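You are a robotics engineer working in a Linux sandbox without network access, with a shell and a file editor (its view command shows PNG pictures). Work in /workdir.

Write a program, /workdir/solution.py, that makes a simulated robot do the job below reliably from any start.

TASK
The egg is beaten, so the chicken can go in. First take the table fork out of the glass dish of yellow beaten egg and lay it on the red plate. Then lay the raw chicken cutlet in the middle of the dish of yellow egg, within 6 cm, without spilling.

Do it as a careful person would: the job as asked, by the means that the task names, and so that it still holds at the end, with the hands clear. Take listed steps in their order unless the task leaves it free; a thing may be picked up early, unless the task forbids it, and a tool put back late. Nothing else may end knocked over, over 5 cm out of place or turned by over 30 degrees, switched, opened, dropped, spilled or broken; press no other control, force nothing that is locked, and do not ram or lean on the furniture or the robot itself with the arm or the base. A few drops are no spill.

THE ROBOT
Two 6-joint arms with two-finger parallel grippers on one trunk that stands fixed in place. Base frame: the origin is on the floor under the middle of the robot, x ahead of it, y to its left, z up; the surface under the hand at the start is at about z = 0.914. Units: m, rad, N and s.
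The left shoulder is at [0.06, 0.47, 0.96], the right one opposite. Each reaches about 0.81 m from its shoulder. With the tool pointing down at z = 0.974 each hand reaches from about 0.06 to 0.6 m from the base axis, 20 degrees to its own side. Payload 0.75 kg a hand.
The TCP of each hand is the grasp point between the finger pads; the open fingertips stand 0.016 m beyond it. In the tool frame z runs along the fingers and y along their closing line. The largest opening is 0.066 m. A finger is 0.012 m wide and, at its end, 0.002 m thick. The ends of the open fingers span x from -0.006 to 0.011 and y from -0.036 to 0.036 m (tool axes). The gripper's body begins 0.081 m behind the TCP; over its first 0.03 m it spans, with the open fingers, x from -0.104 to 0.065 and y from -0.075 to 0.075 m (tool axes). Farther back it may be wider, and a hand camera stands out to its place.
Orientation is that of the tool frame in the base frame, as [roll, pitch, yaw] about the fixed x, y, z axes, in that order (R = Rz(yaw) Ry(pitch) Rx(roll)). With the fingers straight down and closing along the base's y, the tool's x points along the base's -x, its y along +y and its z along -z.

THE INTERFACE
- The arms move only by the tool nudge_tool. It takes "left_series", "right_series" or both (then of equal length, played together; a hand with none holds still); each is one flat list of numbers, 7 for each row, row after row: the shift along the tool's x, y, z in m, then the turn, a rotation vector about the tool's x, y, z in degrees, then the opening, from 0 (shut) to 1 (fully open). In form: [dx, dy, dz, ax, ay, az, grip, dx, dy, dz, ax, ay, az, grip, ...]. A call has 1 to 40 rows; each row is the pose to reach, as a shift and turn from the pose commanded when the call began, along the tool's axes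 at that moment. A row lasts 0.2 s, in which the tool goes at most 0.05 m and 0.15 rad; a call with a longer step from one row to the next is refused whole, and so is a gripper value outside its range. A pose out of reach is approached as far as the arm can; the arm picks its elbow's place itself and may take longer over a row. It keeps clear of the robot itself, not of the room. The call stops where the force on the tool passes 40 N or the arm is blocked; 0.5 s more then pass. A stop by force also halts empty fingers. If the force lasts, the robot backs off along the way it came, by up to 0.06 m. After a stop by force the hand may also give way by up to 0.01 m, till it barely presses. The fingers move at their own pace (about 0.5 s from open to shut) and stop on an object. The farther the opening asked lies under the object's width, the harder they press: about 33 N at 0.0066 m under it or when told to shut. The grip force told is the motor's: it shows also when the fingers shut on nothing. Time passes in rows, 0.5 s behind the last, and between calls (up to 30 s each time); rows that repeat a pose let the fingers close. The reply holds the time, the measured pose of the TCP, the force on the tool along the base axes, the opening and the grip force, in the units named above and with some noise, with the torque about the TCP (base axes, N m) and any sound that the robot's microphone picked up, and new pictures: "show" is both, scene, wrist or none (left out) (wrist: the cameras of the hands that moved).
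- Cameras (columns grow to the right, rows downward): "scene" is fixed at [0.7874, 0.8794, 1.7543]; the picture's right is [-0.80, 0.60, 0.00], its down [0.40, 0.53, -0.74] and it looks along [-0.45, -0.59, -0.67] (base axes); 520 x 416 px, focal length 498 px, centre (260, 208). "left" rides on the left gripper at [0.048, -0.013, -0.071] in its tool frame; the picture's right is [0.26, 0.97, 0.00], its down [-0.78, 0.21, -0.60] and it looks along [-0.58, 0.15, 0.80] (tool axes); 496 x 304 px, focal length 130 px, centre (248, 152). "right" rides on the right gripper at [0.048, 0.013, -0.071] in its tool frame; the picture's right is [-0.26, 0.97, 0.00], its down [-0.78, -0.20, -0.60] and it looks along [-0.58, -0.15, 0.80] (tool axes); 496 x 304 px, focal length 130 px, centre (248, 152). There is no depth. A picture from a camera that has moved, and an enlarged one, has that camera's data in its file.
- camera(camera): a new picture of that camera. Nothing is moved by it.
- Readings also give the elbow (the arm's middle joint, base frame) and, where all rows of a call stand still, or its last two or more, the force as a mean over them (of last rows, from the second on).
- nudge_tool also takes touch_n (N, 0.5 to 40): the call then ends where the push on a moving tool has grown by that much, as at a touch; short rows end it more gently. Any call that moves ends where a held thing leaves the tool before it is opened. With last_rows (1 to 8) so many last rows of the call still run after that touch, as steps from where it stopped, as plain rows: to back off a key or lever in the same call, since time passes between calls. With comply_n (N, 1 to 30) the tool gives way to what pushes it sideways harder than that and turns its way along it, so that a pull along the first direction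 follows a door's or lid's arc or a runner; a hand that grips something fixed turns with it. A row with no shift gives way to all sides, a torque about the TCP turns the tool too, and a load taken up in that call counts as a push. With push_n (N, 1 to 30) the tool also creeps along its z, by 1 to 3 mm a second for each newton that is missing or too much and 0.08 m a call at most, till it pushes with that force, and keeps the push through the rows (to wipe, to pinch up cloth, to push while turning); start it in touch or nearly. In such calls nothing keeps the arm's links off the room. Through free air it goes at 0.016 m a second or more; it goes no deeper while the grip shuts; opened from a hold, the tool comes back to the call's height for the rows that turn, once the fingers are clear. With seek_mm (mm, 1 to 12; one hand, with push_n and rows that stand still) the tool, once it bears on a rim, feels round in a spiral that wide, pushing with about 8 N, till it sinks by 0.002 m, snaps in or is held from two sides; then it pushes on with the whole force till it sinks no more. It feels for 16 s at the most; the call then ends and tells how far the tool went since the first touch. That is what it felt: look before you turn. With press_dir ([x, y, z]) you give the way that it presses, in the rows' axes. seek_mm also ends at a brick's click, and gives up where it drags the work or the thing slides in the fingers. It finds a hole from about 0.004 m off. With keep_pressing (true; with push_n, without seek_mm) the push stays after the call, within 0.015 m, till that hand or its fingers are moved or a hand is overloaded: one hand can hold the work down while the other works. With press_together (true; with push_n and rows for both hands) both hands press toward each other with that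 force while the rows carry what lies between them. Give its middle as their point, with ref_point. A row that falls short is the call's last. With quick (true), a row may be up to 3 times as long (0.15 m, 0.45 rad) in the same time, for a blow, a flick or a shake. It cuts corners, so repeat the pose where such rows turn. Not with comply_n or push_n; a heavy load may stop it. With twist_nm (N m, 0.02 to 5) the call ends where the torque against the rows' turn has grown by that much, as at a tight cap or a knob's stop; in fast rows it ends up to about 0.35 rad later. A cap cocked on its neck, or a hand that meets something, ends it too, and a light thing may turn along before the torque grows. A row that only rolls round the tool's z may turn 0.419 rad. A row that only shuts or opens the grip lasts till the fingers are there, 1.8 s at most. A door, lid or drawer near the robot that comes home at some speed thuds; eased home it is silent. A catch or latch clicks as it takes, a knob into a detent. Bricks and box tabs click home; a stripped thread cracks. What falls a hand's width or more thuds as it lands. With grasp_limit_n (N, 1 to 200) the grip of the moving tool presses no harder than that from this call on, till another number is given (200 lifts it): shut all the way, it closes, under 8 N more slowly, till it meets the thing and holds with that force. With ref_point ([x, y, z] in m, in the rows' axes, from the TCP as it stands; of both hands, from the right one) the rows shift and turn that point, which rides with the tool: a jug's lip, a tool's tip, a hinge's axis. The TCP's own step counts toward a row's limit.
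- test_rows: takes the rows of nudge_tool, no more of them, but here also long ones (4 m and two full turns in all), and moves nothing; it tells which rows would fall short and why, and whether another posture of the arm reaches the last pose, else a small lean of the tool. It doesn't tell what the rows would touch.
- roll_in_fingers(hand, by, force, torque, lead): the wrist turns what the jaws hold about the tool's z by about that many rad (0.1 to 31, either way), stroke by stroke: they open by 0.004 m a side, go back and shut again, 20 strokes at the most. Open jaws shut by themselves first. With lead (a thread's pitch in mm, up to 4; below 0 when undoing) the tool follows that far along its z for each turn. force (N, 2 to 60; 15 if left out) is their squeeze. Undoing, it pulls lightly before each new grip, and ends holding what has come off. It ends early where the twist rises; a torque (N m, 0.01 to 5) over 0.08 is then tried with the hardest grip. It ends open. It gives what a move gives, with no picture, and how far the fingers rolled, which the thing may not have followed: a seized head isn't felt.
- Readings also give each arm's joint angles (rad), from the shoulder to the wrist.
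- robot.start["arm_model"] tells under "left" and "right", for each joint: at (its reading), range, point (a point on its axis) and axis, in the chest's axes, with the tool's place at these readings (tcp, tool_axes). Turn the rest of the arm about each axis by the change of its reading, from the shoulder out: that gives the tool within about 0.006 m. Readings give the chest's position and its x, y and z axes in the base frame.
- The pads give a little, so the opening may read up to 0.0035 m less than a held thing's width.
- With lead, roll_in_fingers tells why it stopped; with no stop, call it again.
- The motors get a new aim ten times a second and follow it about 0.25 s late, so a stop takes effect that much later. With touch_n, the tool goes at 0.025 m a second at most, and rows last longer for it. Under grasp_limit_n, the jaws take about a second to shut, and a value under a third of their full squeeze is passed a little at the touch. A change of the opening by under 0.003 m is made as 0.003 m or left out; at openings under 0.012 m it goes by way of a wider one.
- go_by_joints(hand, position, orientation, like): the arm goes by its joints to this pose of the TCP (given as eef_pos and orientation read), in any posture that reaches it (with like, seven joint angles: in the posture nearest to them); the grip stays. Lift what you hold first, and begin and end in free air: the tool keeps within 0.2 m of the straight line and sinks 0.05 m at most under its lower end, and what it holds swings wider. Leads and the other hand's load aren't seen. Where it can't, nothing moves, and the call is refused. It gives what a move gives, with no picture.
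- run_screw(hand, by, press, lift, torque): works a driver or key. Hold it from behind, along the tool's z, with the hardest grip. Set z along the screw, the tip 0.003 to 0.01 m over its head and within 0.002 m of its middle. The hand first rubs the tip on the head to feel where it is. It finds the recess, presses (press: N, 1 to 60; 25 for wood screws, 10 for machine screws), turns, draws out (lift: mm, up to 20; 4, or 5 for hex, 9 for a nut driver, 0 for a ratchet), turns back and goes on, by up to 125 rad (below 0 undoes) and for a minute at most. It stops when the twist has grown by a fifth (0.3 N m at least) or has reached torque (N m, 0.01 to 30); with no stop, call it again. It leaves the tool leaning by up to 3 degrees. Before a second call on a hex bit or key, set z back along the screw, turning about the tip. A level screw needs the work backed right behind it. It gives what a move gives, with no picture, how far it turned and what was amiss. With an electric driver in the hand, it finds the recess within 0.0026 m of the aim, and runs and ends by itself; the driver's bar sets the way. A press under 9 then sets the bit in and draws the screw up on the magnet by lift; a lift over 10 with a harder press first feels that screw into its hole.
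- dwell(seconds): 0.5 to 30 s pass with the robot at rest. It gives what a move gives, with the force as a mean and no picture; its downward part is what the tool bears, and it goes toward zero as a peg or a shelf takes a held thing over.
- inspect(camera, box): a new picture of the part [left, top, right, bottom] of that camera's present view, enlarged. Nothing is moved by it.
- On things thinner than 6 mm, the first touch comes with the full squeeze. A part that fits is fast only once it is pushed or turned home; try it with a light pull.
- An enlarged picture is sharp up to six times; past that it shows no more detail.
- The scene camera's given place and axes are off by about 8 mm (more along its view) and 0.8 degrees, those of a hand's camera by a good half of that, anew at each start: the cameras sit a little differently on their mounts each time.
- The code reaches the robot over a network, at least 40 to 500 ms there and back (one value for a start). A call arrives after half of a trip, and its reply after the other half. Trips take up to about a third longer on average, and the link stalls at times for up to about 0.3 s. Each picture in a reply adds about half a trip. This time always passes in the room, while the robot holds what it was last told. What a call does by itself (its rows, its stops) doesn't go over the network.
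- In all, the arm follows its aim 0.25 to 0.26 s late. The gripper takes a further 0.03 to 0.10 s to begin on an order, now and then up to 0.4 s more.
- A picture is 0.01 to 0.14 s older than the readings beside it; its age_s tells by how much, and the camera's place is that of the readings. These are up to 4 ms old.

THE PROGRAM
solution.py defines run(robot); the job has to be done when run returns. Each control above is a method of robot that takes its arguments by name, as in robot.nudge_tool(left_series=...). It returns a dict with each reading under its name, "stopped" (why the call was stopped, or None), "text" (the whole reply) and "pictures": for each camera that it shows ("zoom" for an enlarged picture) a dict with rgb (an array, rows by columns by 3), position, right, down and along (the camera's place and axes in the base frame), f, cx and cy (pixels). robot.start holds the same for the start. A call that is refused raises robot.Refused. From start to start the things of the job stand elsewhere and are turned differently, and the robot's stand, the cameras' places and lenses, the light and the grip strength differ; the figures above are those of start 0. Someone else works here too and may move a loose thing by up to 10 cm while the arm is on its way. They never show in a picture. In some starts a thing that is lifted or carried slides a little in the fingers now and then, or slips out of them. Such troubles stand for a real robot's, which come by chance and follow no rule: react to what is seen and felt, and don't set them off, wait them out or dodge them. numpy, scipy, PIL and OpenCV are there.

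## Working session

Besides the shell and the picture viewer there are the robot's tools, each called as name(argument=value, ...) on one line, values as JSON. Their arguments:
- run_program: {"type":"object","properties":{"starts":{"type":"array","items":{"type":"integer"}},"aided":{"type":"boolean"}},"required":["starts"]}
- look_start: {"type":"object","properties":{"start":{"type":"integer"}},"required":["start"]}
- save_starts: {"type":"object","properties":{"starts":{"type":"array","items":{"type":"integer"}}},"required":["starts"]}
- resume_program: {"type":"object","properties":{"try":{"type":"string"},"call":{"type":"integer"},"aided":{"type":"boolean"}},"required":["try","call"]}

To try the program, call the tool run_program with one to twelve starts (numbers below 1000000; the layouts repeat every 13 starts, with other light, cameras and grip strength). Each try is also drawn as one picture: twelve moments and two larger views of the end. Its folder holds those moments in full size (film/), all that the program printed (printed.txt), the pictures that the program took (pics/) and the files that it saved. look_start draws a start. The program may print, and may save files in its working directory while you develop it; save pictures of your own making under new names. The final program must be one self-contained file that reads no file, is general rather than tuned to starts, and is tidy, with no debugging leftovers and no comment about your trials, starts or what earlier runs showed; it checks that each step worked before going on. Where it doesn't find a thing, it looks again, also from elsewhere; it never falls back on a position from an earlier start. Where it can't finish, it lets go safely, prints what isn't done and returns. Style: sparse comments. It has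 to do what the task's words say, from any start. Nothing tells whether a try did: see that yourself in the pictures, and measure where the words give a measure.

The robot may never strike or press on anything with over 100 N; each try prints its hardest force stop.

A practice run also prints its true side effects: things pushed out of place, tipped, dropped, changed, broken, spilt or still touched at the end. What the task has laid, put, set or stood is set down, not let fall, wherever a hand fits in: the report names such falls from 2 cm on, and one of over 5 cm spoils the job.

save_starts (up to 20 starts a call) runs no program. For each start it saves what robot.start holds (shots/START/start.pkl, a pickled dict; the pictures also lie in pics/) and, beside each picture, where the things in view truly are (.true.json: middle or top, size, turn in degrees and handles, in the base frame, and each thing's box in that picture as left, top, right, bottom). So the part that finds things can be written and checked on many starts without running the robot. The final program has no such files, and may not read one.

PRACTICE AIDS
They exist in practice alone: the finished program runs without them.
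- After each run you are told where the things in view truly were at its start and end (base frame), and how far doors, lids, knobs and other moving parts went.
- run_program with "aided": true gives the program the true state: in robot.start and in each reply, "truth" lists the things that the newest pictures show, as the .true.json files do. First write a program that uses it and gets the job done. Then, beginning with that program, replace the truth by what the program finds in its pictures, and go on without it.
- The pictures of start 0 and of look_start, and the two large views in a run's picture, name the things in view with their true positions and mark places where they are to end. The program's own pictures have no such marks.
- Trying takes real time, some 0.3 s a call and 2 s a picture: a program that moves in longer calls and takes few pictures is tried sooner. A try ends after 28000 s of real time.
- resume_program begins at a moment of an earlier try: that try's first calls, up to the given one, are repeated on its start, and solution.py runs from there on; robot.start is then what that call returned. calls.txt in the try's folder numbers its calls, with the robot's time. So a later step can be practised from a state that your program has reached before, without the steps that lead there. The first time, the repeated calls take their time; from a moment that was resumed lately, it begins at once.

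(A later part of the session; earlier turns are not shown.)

```bash
cd /workdir/dev && wc -l p*.py hooks.py && cat p5_job.py
```

```text
   97 p1_base.py
  367 p2_vision.py
  230 p3_arm.py
  228 p4_plan.py
  397 p5_job.py
   45 hooks.py
 1364 total
class Job:
    """Looks, moves and checks, step by step."""

    SWEEP = [np.array([x, y]) for y in (0.08, 0.27, -0.11, 0.46, -0.3) for x in (0.36, 0.55)]

    def __init__(self, robot):
        self.robot, self.readings = robot, dict(robot.start)
        self.scene, self.scene_shift = View(robot.start["pictures"]["scene"]), np.zeros(3)
        self.arms = [Arm(robot, self.readings, side) for side in ("left", "right")]
        self.counter = Counter()
        self.load = {}
        self.troubles = self.misses = 0
        self.cutlet_laid = False
        self.not_set_down = set()
        self.doubted = None

    @property
    def cost_limit(self):
        """After setbacks a tighter or more strained pose is accepted."""
        return COST_LIMIT * min(1 + self.troubles / 2, 3)

    def park(self, spared=None):
        for arm in self.arms:
            home = at(arm.shoulder + [0.17, 0, 0], PARK_HEIGHT)
            if arm is not spared and np.linalg.norm(arm.tcp - home) > 0.04:
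                above = arm.within_reach(at(arm.tcp, PARK_HEIGHT), arm.axes), arm.axes
                arm.play(arm.route(arm.pose, above, 0.048) + arm.route(above, (home, facing(0)), 0.048))

    def travel(self, arm, tcp, axes, pace=0.04):
        self.park(arm)
        arm.play(find_way(self.counter, arm, (tcp, axes), pace, self.load.get(arm)))
        arm.move(tcp, axes, within=0.012, tries=1)

    def scene_view(self, spot, radius):
        box = zoom_box(self.scene, ring(spot, radius, 0.95) - self.scene_shift)
        view = View(self.robot.inspect(camera="scene", box=box)["pictures"]["zoom"])
        view.place = view.pivot = view.place + self.scene_shift
        return view

    def free_scene_view(self, spot, radius):
        self.park()
        return self.scene_view(spot, radius)

    def hand_view(self, spot, radius, arm=None):
        """A view from above, by the hand that gets there best unless one is named."""
        arm = arm or min(self.arms, key=lambda a: apart(a.shoulder, spot) - 0.15 * (a is self.arms[0]))
        yaw = bearing(at(spot, 0) - arm.shoulder)
        axes = facing(yaw)
        tcp = arm.within_reach(at(spot, 1.14 if spot[1] < 0.4 else PARK_HEIGHT) - 0.03 * level(yaw), axes)
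        self.park(arm)
        above = at(arm.tcp, max(arm.tcp[2], tcp[2])), arm.axes
        arm.play(arm.route(arm.pose, above, 0.048) + arm.route(above, (tcp, axes), 0.048))
        return arm.look(ring(spot, radius, 0.94))

    def viewpoints(self, *likely, hand_first=False):
        """Spots with a way to view each: the likely ones first, then the whole counter."""
        cameras = [self.free_scene_view, self.hand_view][::-1 if hand_first else 1]
        for spots in ([spot for spot in likely if spot is not None], self.SWEEP):
            for camera, spot in itertools.product(cameras, spots):
                yield spot[:2], camera

    def sight(self, view, name, reach=0.14):
        """Finds the dish or the plate in a view, also where it has been moved to within the reach."""
        colour, disc = (view.yellow, EGG) if name == "dish" else (view.red, PLATE)
        known = getattr(self.counter, name)
        for guess in (known, spot_disc(view, colour, disc)):
            if guess is None or known is not None and apart(guess, known) > reach:
                continue
            if view.arm:
                centre = view.arm.level_on(view, colour, guess, disc)
            else:
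                fit = fit_disc(view, colour, guess, disc, [0.001, 0.001, 0.002 if self.scene_shift.any() else 0.012])
                centre = fit and fit[0]
            if centre is not None:
                setattr(self.counter, name, centre)
                dbg(self, f'sight {name} True', view.arm) #D
                return True
        dbg(self, f'sight {name} False', view.arm) #D
        return False

    def sight_near(self, view, spot, reach):
        for name in ("dish", "plate"):
            if apart(getattr(self.counter, name), spot) < reach:
                self.sight(view, name)

    def sight_past_load(self, arm, name):
        """Finds the dish or the plate under a hand that carries something; else the scene camera does."""
        centre = getattr(self.counter, name)
        if not self.sight(arm.look(ring(centre, 0.18, 0.935)), name):
            self.sight(self.scene_view(centre, 0.25), name)

    def survey(self):
        """Finds the dish and the plate anew, and the cutlet if it shows."""
        counter, missing = self.counter, ["dish", "plate"]
        for spot, camera in self.viewpoints(WORK_AREA.mean(0)):
            view = camera(spot, 0.45)
            missing = [name for name in missing if not self.sight(view, name, 0.14 if view.arm else 1)]
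            if not missing:
                counter.left_end = min(counter.left_end, counter.dish[1] + BOTTLE_GAP)
                outline = find_cutlet(view, spot, 0.5, counter.dish, counter.plate)
                if outline is not None:
                    counter.cutlet = middle_of(outline)
                dbg(self, 'survey') #D
                return
        raise Trouble(f"the {missing[0]} was not found")

    def line_up(self):
        """Learns how the left hand truly stands, and brings the scene camera in line with it."""
        counter = self.counter
        close = self.hand_view(counter.dish, 0.17, self.arms[0])
        far = self.scene_view(counter.dish, 0.2)
        from_afar = counter.dish if self.sight(far, "dish") else None
        if not self.sight(close, "dish"):
            raise Trouble("the hand's camera did not find the dish")
        if from_afar is not None:
            self.scene_shift = far.place - self.scene.place + at(counter.dish - from_afar, 0)
        self.sight(self.scene_view(counter.plate, 0.2), "plate")

    def find_fork(self):
        counter = self.counter
        roll = 0.0 if counter.fork is None else counter.fork[5]
        in_dish = counter.fork is not None and apart(counter.fork, counter.dish) < EGG[0]
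        for spot, camera in self.viewpoints(counter.fork, counter.dish, hand_first=in_dish != (self.troubles % 3 == 2)):
            for _ in range(3):
                view = camera(spot, 0.22)
                self.sight_near(view, spot, 0.18)
                finder = ForkFinder(view, counter.dish, counter.plate, ring(spot, 0.05, 0.95, 4))
                pose, match = finder.search(spot, 0.135, likely_roll=roll)
                dbg(self, f'find_fork {pose} {match:.2f}', view.arm) #D
                if match < FORK_MATCH:
                    break
                if apart(pose, spot) < 0.115:
                    if view.arm or match > SURE_FORK_MATCH or counter.fork_laid and apart(pose, counter.fork) < 0.02:
                        counter.fork = pose
                        return
                    camera = self.hand_view
                spot = pose[:2]
        raise Trouble("the fork was not found")

    def sight_fork(self, arm):
        """Finds the fork again from close by. If it does not show, its place has to be confirmed from above."""
        counter, fork = self.counter, self.counter.fork
        view = arm.look(np.vstack([on_fork(fork, fork_line([-0.11, 0.11], side)) for side in (-4, 4)]))
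        self.sight_near(view, fork, 0.15)
        finder = ForkFinder(view, counter.dish, counter.plate, on_fork(fork, SPINE))
        yaws = fork[3] + np.add.outer([0, math.pi], np.arange(-0.3, 0.3, 0.04)).ravel()
        pose, match = finder.search(fork, 0.04, yaws, fork[5])
        dbg(self, f'sight_fork {pose} {match:.2f} seen {view.sees(on_fork(pose, SPINE)).mean():.2f}', arm) #D
        if match > 0.03 + 0.25 * view.sees(on_fork(pose, SPINE)).mean():
            if counter.ground(pose[:3]) <= TOP:
                # A low view along the bare counter tells little about the place lengthwise.
                along = level(pose[3])
                pose[:3] -= along * np.clip(0.6 * (pose - fork)[:3] @ along, -0.015, 0.015)
            counter.fork = pose
        elif self.doubted is None or apart(self.doubted, fork) > 0.02:
            self.doubted = fork[:2].copy()
            raise Trouble("the fork does not show where it was")

    def take_fork(self):
        """Gives the arm that holds the fork, and the tool's pose in the fork's frame."""
        counter, choice, arm = self.counter, None, None
        for _ in range(5):
            plan = ForkPlan(counter, self.arms)
            cost, choice, (tcp, axes), hold = plan.pick(choice)
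            dbg(self, f'plan {choice[0]} {cost:.1f} hold {hold[0]} beta {math.degrees(math.asin(hold[1][0,2])):.0f} flip {choice[1]%2}') #D
            if cost > self.cost_limit:
                raise Trouble("no hand can take the fork and reach the plate")
            camera_height = (hold[0] + hold[1] @ self.arms[choice[0]].camera_place)[2] + HOVER
            hover = tcp + HOVER * UP + max(VIEW_HEIGHT - camera_height, 0) / hold[1][2, 2] * axes[:, 2]
            if arm is self.arms[choice[0]] and apart(arm.tcp, hover) < 0.03 and angle_between(arm.axes, axes) < 0.25:
                break
            arm = self.arms[choice[0]]
            if not arm.levelled:
                self.sight(self.hand_view(counter.plate, 0.13, arm), "plate")
            self.travel(arm, hover, axes)
            self.sight_fork(arm)
        else:
            raise Trouble("the fork's place stays unsure")
        arm.grip = (FORK_OPENING + 0.008) / FULL_OPENING
        arm.descend(tcp - (0.002 + 0.003 * (self.misses % 3)) * UP, axes)
        arm.look(on_fork(counter.fork, fork_line([-0.11, 0.11]))) #D
        dbg(self, f'at grasp {tcp} {arm.tcp}', arm) #D
        arm.set_grip(0, FULL_GRIP, rows=4)
        dbg(self, f'shut {arm.opening}', arm) #D
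        self.check_grip(arm, "fork")
        self.load[arm] = (SPINE - hold[0]) @ hold[1]
        return arm, hold

    def check_grip(self, arm, name):
        least, most = HELD_WIDTH[name]
        if not least < arm.opening < most:
            self.misses += 1
            raise Trouble(f"the {name} is not between the fingers")
        self.not_set_down.add(name)

    def way_up(self, arm):
        """Poses that lift the load over everything near it."""
        rise = CLEARANCE - self.counter.headroom(placed(*arm.pose, self.load[arm]), 0.12)
        return arm.route(arm.pose, (arm.tcp + max(rise, 0.02) * UP, arm.axes), 0.013)

    def carry_fork(self, arm, poses, trail):
        """Goes in short legs, which it adds to the trail; gives False as soon as the fork has slid.

        The handle tapers, so a slide shows in the opening.
        """
        width, squeeze = arm.opening, arm.squeeze
        tines = [placed(*pose, self.load[arm])[-1] for pose in [arm.pose] + poses]
        legs = np.cumsum(np.linalg.norm(np.diff(tines, axis=0), axis=1)) // LEG
        for leg in np.unique(legs):
            trail.append([pose for pose, each in zip(poses, legs) if each == leg])
            arm.play(trail[-1])
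            if not width - 0.001 < arm.opening < width + 0.0004 or arm.squeeze < squeeze / 2:
                return False
            width = min(width, arm.opening)
        return True

    def after_slide(self, arm, trail):
        """Over the dish the fork is set back and gripped anew. Past it, room is left for its tines to hang down."""
        dbg(self, f'slid_fork {arm.opening} {arm.squeeze} leg {len(trail)}', arm) #D
        arm.set_grip(0, rows=4)
        passed = [placed(*leg[-1], self.load[arm])[-1] for leg in trail[:-1]]
        if max(apart(spot, self.counter.dish) for spot in passed) < DISH_SHAPE[0][2]:
            arm.set_grip(0, LIGHT_GRIP)
            arm.play([pose for leg in trail for pose in leg][::-1])
            del trail[1:]
            arm.set_grip(0, FULL_GRIP, rows=4)
            dbg(self, f'back_fork {arm.opening}', arm) #D
            self.check_grip(arm, "fork")
            return
        spine = self.load[arm][-len(SPINE):]
        tines = arm.axes @ spine[-1]
        length = np.linalg.norm(tines)
        droop = math.asin(min((arm.tcp[2] - TOP) / length, 0.9)) + math.asin(tines[2] / length)
        hinge = arm.axes.T @ level(bearing(tines) + math.pi / 2)
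        self.load[arm] = np.vstack([spine @ turn(droop * hinge).T, spine])

    def lay_fork(self, arm, hold):
        trail, sighted = [[(arm.tcp + 0.004 * UP, arm.axes)]], False
        steady = self.carry_fork(arm, self.way_up(arm), trail)
        for _ in range(8):
            if not steady:
                self.after_slide(arm, trail)
                steady = self.carry_fork(arm, self.way_up(arm), trail)
                continue
            plan = ForkPlan(self.counter, self.arms)
            place, (tcp, axes) = plan.lay(arm, hold)
            dbg(self, f'lay {plan.poses[plan.best]} {plan.total:.1f}') #D
            if sighted and apart(arm.tcp, tcp) < 0.04 and angle_between(arm.axes, axes) < 0.3:
                break
            hover = HOVER - min(self.counter.headroom(placed(tcp, axes, self.load[arm]), 0), 0)
            way = find_way(self.counter, arm, (tcp + hover * UP, axes), 0.014, self.load[arm])
            sighted = steady = self.carry_fork(arm, way, trail)
            if steady:
                self.sight_past_load(arm, "dish" if apart(place, self.counter.dish) < EGG[0] else "plate")
        else:
            raise Trouble("the fork did not reach the plate")
        if len(self.load[arm]) > len(SPINE):
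            # Hanging tines touch first, and the lighter grip lets them turn up.
            arm.set_grip(0, 2 * LIGHT_GRIP)
        arm.descend(tcp, axes)
        self.check_grip(arm, "fork")
        self.not_set_down.discard("fork")
        arm.set_grip(0, LIGHT_GRIP / 2, rows=7)
        self.scene_view(plan.poses[plan.best], 0.13) #D
        dbg(self, f'at lay {tcp} {arm.tcp} {arm.opening}', arm) #D
        self.let_go(arm, FORK_OPENING)

    def let_go(self, arm, width):
        """Opens the fingers gently and rises; notes where to look for what they held."""
        if arm in self.load:
            spot = placed(*arm.pose, self.load.pop(arm)).mean(0)[:2]
            if self.counter.fork_laid:
                self.counter.cutlet = spot
            else:
                self.counter.fork[:2] = spot
        for share in (0.25, 0.6, 1.0):
            arm.set_grip(arm.opening + share * max(width - arm.opening, 0))
        arm.move(arm.tcp + 0.07 * UP, pace=0.02, within=0.02, tries=1)
        arm.grip = 1.0

    def find_cutlet(self):
        counter = self.counter
        for spot, camera in self.viewpoints(counter.cutlet, counter.dish, hand_first=self.troubles % 3 == 2):
            view = camera(spot, 0.2)
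            self.sight_near(view, spot, 0.12)
            outline = find_cutlet(view, spot, 0.15, counter.dish, counter.plate)
            if outline is not None:
                counter.cutlet = middle_of(outline)
                dbg(self, 'find_cutlet', view.arm) #D
                return outline
        raise Trouble("the cutlet was not found")

    def take_cutlet(self, outline):
        """Gives the arm that holds the cutlet, and how much sooner than reckoned its fingertips met the counter."""
        counter, arm = self.counter, None
        for _ in range(5):
            options = [(*cutlet_grasp(counter, each, outline), each) for each in self.arms]
            cost, (tcp, axes), chosen = min(options, key=lambda option: option[0] + 0.4 * COST_LIMIT * (
                option[2] is not min(self.arms, key=lambda each: apart(each.shoulder, counter.dish))))
            dbg(self, f'cutlet plan {chosen.side} {cost:.1f} {np.degrees(np.r_[split_turn(axes)])}') #D
            if cost > self.cost_limit:
                raise Trouble("the cutlet is out of reach")
            if arm is chosen and apart(arm.tcp, tcp) < 0.025 and angle_between(arm.axes, axes) < 0.3:
                break
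            arm = chosen
            if not arm.levelled:
                self.sight(self.hand_view(counter.plate, 0.13, arm), "plate")
            self.travel(arm, tcp + HOVER * UP, axes)
            view = arm.look(ring(counter.cutlet, 0.08, TOP))
            outline = find_cutlet(view, counter.cutlet, 0.04, counter.dish, counter.plate)
            if outline is None:
                raise Trouble("the cutlet is no longer where it was")
            counter.cutlet = middle_of(outline)
            dbg(self, 'sight_cutlet', arm) #D
        else:
            raise Trouble("the cutlet's place stays unsure")
        arm.descend(tcp - 0.002 * (self.misses % 3) * UP, axes)
        arm.look(ring(counter.cutlet, 0.06, TOP)) #D
        dbg(self, f'at cutlet {tcp} {arm.tcp}', arm) #D
        arm.relax()
        with contextlib.suppress(Slip):
            arm.set_grip(CUTLET_FOLD, 2 * CUTLET_FORCE, rows=4)
        dbg(self, f'fold {arm.opening} {arm.squeeze} {arm.tcp}', arm) #D
        arm.set_grip(0, CUTLET_FORCE, rows=7)
        stopped_short = np.clip(arm.tcp[2] - tcp[2], 0, 0.008)
        underside = ring(counter.cutlet, 0.045, counter.ground(tcp) - 0.003, 8)
        self.check_grip(arm, "cutlet")
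        self.load[arm] = (underside - arm.tcp) @ arm.axes
        arm.play(self.way_up(arm))
        self.check_grip(arm, "cutlet")
        return arm, stopped_short

    def lay_cutlet(self, arm, stopped_short):
        counter = self.counter
        for look in range(5):
            spot, (tcp, axes) = cutlet_place(counter, self.arms, arm)
            if look and apart(arm.tcp, tcp) < 0.03:
                break
            self.travel(arm, at(tcp, tcp[2] + DISH_TOP + 0.04 - spot[2]), axes, pace=0.03)
            self.sight_past_load(arm, "dish")
        arm.descend(tcp + stopped_short * UP, axes)
        self.check_grip(arm, "cutlet")
        self.not_set_down.discard("cutlet")
        self.scene_view(spot, 0.13) #D
        dbg(self, f'at egg {tcp} {arm.tcp} {arm.opening}', arm) #D
        self.let_go(arm, FULL_OPENING)

    def recover(self, slipped=False):
        """Sets down what a hand still holds, opens both and draws them back."""
        for arm in self.arms:
            if arm in self.load and not slipped:
                points = np.vstack([self.load[arm], hand_points(arm.opening)[0]])
                drop = self.counter.headroom(placed(*arm.pose, points), 0.003)
                with contextlib.suppress(Trouble):
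                    arm.move(arm.tcp - max(drop - 0.003, 0) * UP, pace=0.012, within=0.004, tries=1)
            if arm.grip < 1:
                self.let_go(arm, FULL_OPENING)
        self.park()

    def step(self):
        """Looks how things stand and works at the first thing that is not done."""
        counter = self.counter
        self.survey()
        if not self.arms[0].levelled:
            self.line_up()
        self.find_fork()
        if self.troubles > ROUNDS / 2:
            self.not_set_down.clear()
        counter.fork_laid = apart(counter.fork, counter.plate) < 0.06 and "fork" not in self.not_set_down
        if not counter.fork_laid:
            self.lay_fork(*self.take_fork())
            return
        outline = self.find_cutlet()
        self.cutlet_laid = apart(counter.cutlet, counter.dish) < 0.04 and "cutlet" not in self.not_set_down
        if not self.cutlet_laid:
            self.lay_cutlet(*self.take_cutlet(outline))


def run(robot):
    job = Job(robot)
    for _ in range(ROUNDS):
        try:
            job.step()
        except (Trouble, robot.Refused) as trouble:
            print(f"Looking again: {trouble}")
            dbg(job, f'TROUBLE {trouble}') #D
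            job.troubles += 1
            with contextlib.suppress(Trouble, robot.Refused):
                job.recover(isinstance(trouble, Slip))
        if job.counter.fork_laid and job.cutlet_laid:
            break
    with contextlib.suppress(Trouble, robot.Refused):
        job.recover()
    if not job.counter.fork_laid:
        print("Not done: the fork is not known to lie on the red plate.")
    if not job.cutlet_laid:
        print("Not done: the cutlet is not known to lie in the middle of the egg.")
```

```bash
cd /workdir/dev && cat p4_plan.py
```

```text
def hand_points(opening):
    """Fingertips and the rest of the hand in the tool frame."""
    def corners(xs, ys, z):
        return [[x, side * y, z] for x in xs for y in ys for side in (-1, 1)]

    rest = corners((-0.012, 0.018), [opening / 2 + 0.016], -0.025) + corners((-0.04, 0.04), [0.04], -0.2)
    for z in (-0.081, -0.12):
        rest += corners((-0.04, 0.01, 0.065), (0.025, 0.075), z) + corners([-0.104], [0.035], z)
    return np.array(corners((-0.005, 0.006), (0.004, opening / 2 + 0.002), FINGER_TIP)), np.array(rest)


def placed(tcp, axes, points):
    return tcp[..., None, :] + points @ np.swapaxes(axes, -1, -2)


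class Counter:
    """Where the things were last seen, and what that leaves free."""

    def __init__(self):
        self.dish = self.plate = self.cutlet = self.fork = None
        self.fork_laid = False
        self.left_end = WORK_AREA[1, 1]

    def ground(self, points, margin=0.0):
        return ground(points, self.dish, self.plate, margin)

    def at_rest(self, poses):
        return at_rest(poses, self.dish, self.plate)

    def headroom(self, points, margin):
        """Height of the points over everything, with the bottles to the left and the dishes at the back."""
        left = (points[..., 1] - self.left_end) * 10 + TOP
        back = (points[..., 0] - BACK_ROW) * 10 + TOP
        floor = np.maximum(np.minimum(left, BOTTLE_TOP), np.minimum(back, BACK_ROW_TOP))
        if self.fork_laid:
            along, across, _ = np.moveaxis((points - self.fork[:3]) @ turn(self.fork[3] * UP), -1, 0)
            over_fork = (np.abs(along) < 0.105 + margin) & (np.abs(across) < 0.012 + margin)
            floor = np.maximum(floor, over_fork * (self.fork[2] + 0.01))
        elif self.cutlet is not None:
            over_cutlet = np.linalg.norm(points[..., :2] - self.cutlet, axis=-1) < 0.04 + margin
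            floor = np.maximum(floor, over_cutlet * (TOP + 0.02))
        return (points[..., 2] - np.maximum(floor, self.ground(points, margin))).min(-1)

    def hand_room(self, tcp, axes, opening):
        """Room under the fingertips, and under the rest of the hand."""
        tips, rest = hand_points(opening)
        return self.headroom(placed(tcp, axes, tips), 0.007), self.headroom(placed(tcp, axes, rest), 0.015) - 0.012

    def from_cutlet(self, points):
        """How near the points come to the cutlet's middle."""
        if self.cutlet is None:
            return np.ones(points.shape[:-2])
        return np.linalg.norm(points[..., :2] - self.cutlet, axis=-1).min(-1)

    def is_bare(self, points):
        """Whether all the points lie over bare counter, well inside its front edge."""
        bare = (self.ground(points, 0.025) <= TOP) & (points[..., 0] > FRONT_EDGE) & (points[..., 0] < BACK_ROW - 0.03)
        return bare.all(-1) & (self.from_cutlet(points) > 0.07)


def grasp_costs(counter, tcp, axes, opening, most_raised):
    """What each tool pose costs for lack of room, and how far it has to be raised for the fingertips to stay free."""
    tips, rest = counter.hand_room(tcp, axes, opening)
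    raised = (-tips).clip(0)
    return 4 * (raised / most_raised) ** 2 + 5000 * ((raised - most_raised).clip(0) + (-rest - raised).clip(0)), raised


class ForkPlan:
    """The cheapest way of the fork to the plate, with a change of grip on the way where one grip can't reach.

    A hold is the tool's pose in the fork's frame.
    """

    BITE = 0.012
    IN_DISH_COST, ON_COUNTER_COST = 5, 14

    def __init__(self, counter, arms):
        self.counter, self.arms = counter, arms
        self.roll = math.pi * (math.cos(counter.fork[5]) < 0)
        spots, leans, flips = all_of((-0.076, -0.066, -0.045, -0.02, 0.005, 0.024), np.radians(range(-45, 50, 5)),
                                     (0, math.pi))
        axes = np.array([facing(0, lean) @ turn(flip * UP) for lean, flip in zip(leans, flips)])
        self.holds = fork_line(spots) * [1, 1, math.cos(self.roll)] - axes[..., 2] * (FINGER_TIP - self.BITE), axes
        at_palm = ((SPINE - self.holds[0][:, None]) @ axes)[..., 2].min(1) < -0.055
        self.liking = 1.3 * leans ** 2 + 5 * (spots > -0.06) + 0.2 * flips + 1000 * at_palm
        back, yaws = all_of((0.012, 0.03, 0.04), np.radians(range(0, 360, 10)))
        self.poses = self.lying(counter.plate, yaws, back)
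        crowding = 2 * ((0.1 - counter.from_cutlet(on_fork(self.poses, SPINE))).clip(0) / 0.04) ** 2
        self.onward = crowding + 60 * np.abs(back - 0.03)
        self.laying, self.rolls, _ = self.rate(self.poses, self.holds, 0.016)
        self.last_leg = self.liking + (self.laying + self.onward[:, None]).min(1, keepdims=True)
        self.relays = [(self.IN_DISH_COST, self.places_in_dish), (self.ON_COUNTER_COST, self.places_on_counter)]

    def lying(self, centre, yaws, back=0.0, aside=0.0):
        """Resting poses with the fork's middle that far short of the centre and to its side."""
        cos, sin = np.cos(yaws), np.sin(yaws)
        poses = np.zeros((len(yaws), 6))
        poses[:, :2] = centre - np.stack([back * cos + aside * sin, back * sin - aside * cos], 1)
        poses[:, 3], poses[:, 5] = yaws, self.roll
        return self.counter.at_rest(poses)

    def places_in_dish(self):
        """Leaning askew on the rim, where the fork slides in least."""
        aside, yaws = all_of((-0.04, 0.04), np.radians(range(0, 360, 10)))
        return self.lying(self.counter.dish, yaws, 0.072, aside), 0

    def places_on_counter(self):
        x, y, yaws = all_of(np.arange(0.35, 0.56, 0.025), np.arange(-0.15, 0.17, 0.015), np.radians(range(0, 360, 15)))
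        poses = self.lying(np.stack([x, y], 1), yaws)
        poses = poses[self.counter.is_bare(on_fork(poses, SPINE))]
        poses = poses[::len(poses) // 600 + 1]
        from_dish = np.linalg.norm(on_fork(poses, SPINE)[:, 1, :2] - self.counter.dish, axis=1)
        return poses, ((0.22 - from_dish).clip(0) / 0.025) ** 2

    def widen(self, cost):
        """Adds the next kind of place for a change of grip, if that may come cheaper than the cost."""
        if not self.relays or cost < self.relays[0][0] + 2:
            return False
        price, places = self.relays.pop(0)
        poses, crowding = places()
        if len(poses):
            costs, rolls, _ = self.rate(poses, self.holds, 0.0125)
            self.poses = np.vstack([self.poses, poses])
            self.onward = np.r_[self.onward, price + crowding + (costs + self.last_leg).min((0, 2))]
            self.laying, self.rolls = np.hstack([self.laying, costs]), np.hstack([self.rolls, rolls])
        return True

    def rate(self, poses, holds, most_raised):
        """Costs and wrist rolls by arm, fork pose and hold, and the tool poses, raised to keep the fingertips free."""
        frames = upright(poses)
        tcp, axes = placed(poses[:, :3], frames, holds[0]), frames[:, None] @ holds[1]
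        costs, raised = grasp_costs(self.counter, tcp, axes, FORK_OPENING, most_raised)
        rolls = np.array([arm.posture(tcp, axes)[3] for arm in self.arms])
        return costs + [arm.strain(tcp, axes) for arm in self.arms], rolls, (tcp + raised[..., None] * UP, axes)

    def pick(self, favourite=None):
        """The cost, the choice (arm first), the tool pose with which to take the fork, and the hold that it gives."""
        fork = self.counter.fork
        costs, rolls, (tcp, axes) = self.rate(fork[None], self.holds, 0.0125)
        turning = 0.15 * (self.rolls - rolls) ** 2
        total = costs[:, 0] + self.liking + (self.laying + self.onward[:, None] + turning).min(1)
        if favourite is not None:
            total[favourite] -= 1
        choice = np.unravel_index(total.argmin(), total.shape)
        if self.widen(total[choice]):
            return self.pick(favourite)
        tcp, axes, frame = tcp[0, choice[1]], axes[0, choice[1]], upright(fork)
        return total[choice], choice, (tcp, axes), (frame.T @ (tcp - fork[:3]), frame.T @ axes)

    def lay(self, arm, hold):
        """The pose in which to lay the fork down, and the tool's pose for it."""
        costs, rolls, (tcp, axes) = self.rate(self.poses, [part[None] for part in hold], 0.016)
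        turning = 0.15 * (rolls - arm.posture(*arm.pose)[3]) ** 2
        total = (costs + turning)[self.arms.index(arm), :, 0] + self.onward
        best = total.argmin()
        if self.widen(total[best]):
            return self.lay(arm, hold)
        self.total, self.best = total[best], best #D
        return self.poses[best], (tcp[best, 0] + 0.004 * UP, axes[best, 0])


def cutlet_grasp(counter, arm, outline):
    """Cost and tool pose of the best pinch through the cutlet's middle, with both fingertips equally low."""
    middle, options = middle_of(outline), []
    for yaw in np.radians(np.arange(0, 360, 5)):
        ahead, across = level(yaw), level(yaw + math.pi / 2)
        along, aside = (outline - middle) @ ahead[:2], (outline - middle) @ across[:2]
        for shift in (-0.005, 0, 0.005):
            chord = aside[np.abs(along - shift) < 0.005]
            spot = at(middle, 0) + ahead * shift + across * (chord.max() + chord.min()) / 2
            spot[2] = counter.ground(spot) + 0.001
            cost = (max(np.ptp(chord) - 0.063, 0) / 0.01) ** 2 + 40 * abs(shift)
            for lean in np.radians(np.arange(0, 50, 5)):
                axes = facing(yaw, lean)
                tcp = spot - axes[:, 2] * FINGER_TIP + 0.005 * math.sin(lean) * UP
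                options.append((cost + 2 * lean ** 2, tcp, axes))
    liking, tcp, axes = (np.array(part) for part in zip(*options))
    costs, raised = grasp_costs(counter, tcp, axes, FULL_OPENING, 0.008)
    total = costs + arm.strain(tcp, axes) + liking + 0.15 * np.linalg.norm(axes - arm.axes, axis=(1, 2))
    best = total.argmin()
    return total[best], (tcp[best] + raised[best] * UP, axes[best])


def cutlet_place(counter, arms, arm):
    """Where the fingertips set the cutlet down, and the tool pose: in the egg, or else where the other arm reaches."""
    yaw, lean = split_turn(arm.axes)[0], math.acos(min(-arm.axes[2, 2], 1))
    spots = [at(counter.dish, DISH_SHAPE[1][0] + 0.004)]
    spots += [spot for spot in all_of(np.arange(0.36, 0.5, 0.02), np.arange(-0.1, 0.14, 0.02), [TOP + 0.002]).T
              if counter.headroom(ring(spot, 0.06, TOP), 0.02) >= 0]
    options = []
    for spot, swing, tip in itertools.product(spots, (-0.9, -0.45, 0, 0.45, 0.9), np.linspace(0, 0.7, 5)):
        axes = facing(bearing(spot - arm.shoulder) + swing, tip)
        cost = 4 * (tip - min(lean, 0.35)) ** 2 + 0.15 * wrap(split_turn(axes)[0] - yaw) ** 2
        if spot is not spots[0]:
            cost += 10 + 30 * max(apart(spot, each.shoulder) for each in arms)
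        options.append((cost, spot, spot - axes[:, 2] * FINGER_TIP + 0.012 * tip * UP, axes))
    liking, spots, tcp, axes = (np.array(part) for part in zip(*options))
    costs, raised = grasp_costs(counter, tcp, axes, FULL_OPENING, 0.01)
    best = (costs + arm.strain(tcp, axes) + liking).argmin()
    return spots[best], (tcp[best] + raised[best] * UP, axes[best])


def find_way(counter, arm, goal, pace, load=None):
    """The easiest of a few ways to the goal that keep the hand and its load (tool axes) off everything."""
    start = arm.pose
    pivot = np.zeros(3) if load is None else load.mean(0)
    first, last = (tcp + axes @ pivot for tcp, axes in (start, goal))
    ways = [[goal]]
    for spot, rise in itertools.product((first, (first + last) / 2, last, at(counter.dish - [0.02, 0.09], 0)),
                                        (0, 0.025, 0.05, 0.12)):
        spot = at(spot, max(first[2], last[2]) + rise)
        stops = [(at(first, spot[2]), start[1]), (spot, start[1]), (spot, goal[1]), (at(last, spot[2]), goal[1])]
        ways.append([(point - axes @ pivot, axes) for point, axes in stops] + [goal])
    best = math.inf, None
    for stops in ways:
        poses = [pose for leg in zip([start] + stops, stops) for pose in arm.route(*leg, pace, pivot)]
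        tcp, axes = (np.array(part) for part in zip(*poses))
        tips, rest = counter.hand_room(tcp, axes, arm.opening)
        room = np.minimum(tips - 0.008, rest)
        cost = pace * (1 + 0.3 * arm.strain(tcp, axes)).sum() + 1000 * (-room).clip(0).max()
        if load is not None:
            lack = (CLEARANCE - counter.headroom(placed(tcp, axes, load), 0.015)).clip(0)
            cost += 2e5 * pace * (lack ** 2).sum()
        best = min(best, (cost, poses), key=lambda option: option[0])
    counter.way = best[0], len(best[1]) #D
    return best[1]
```

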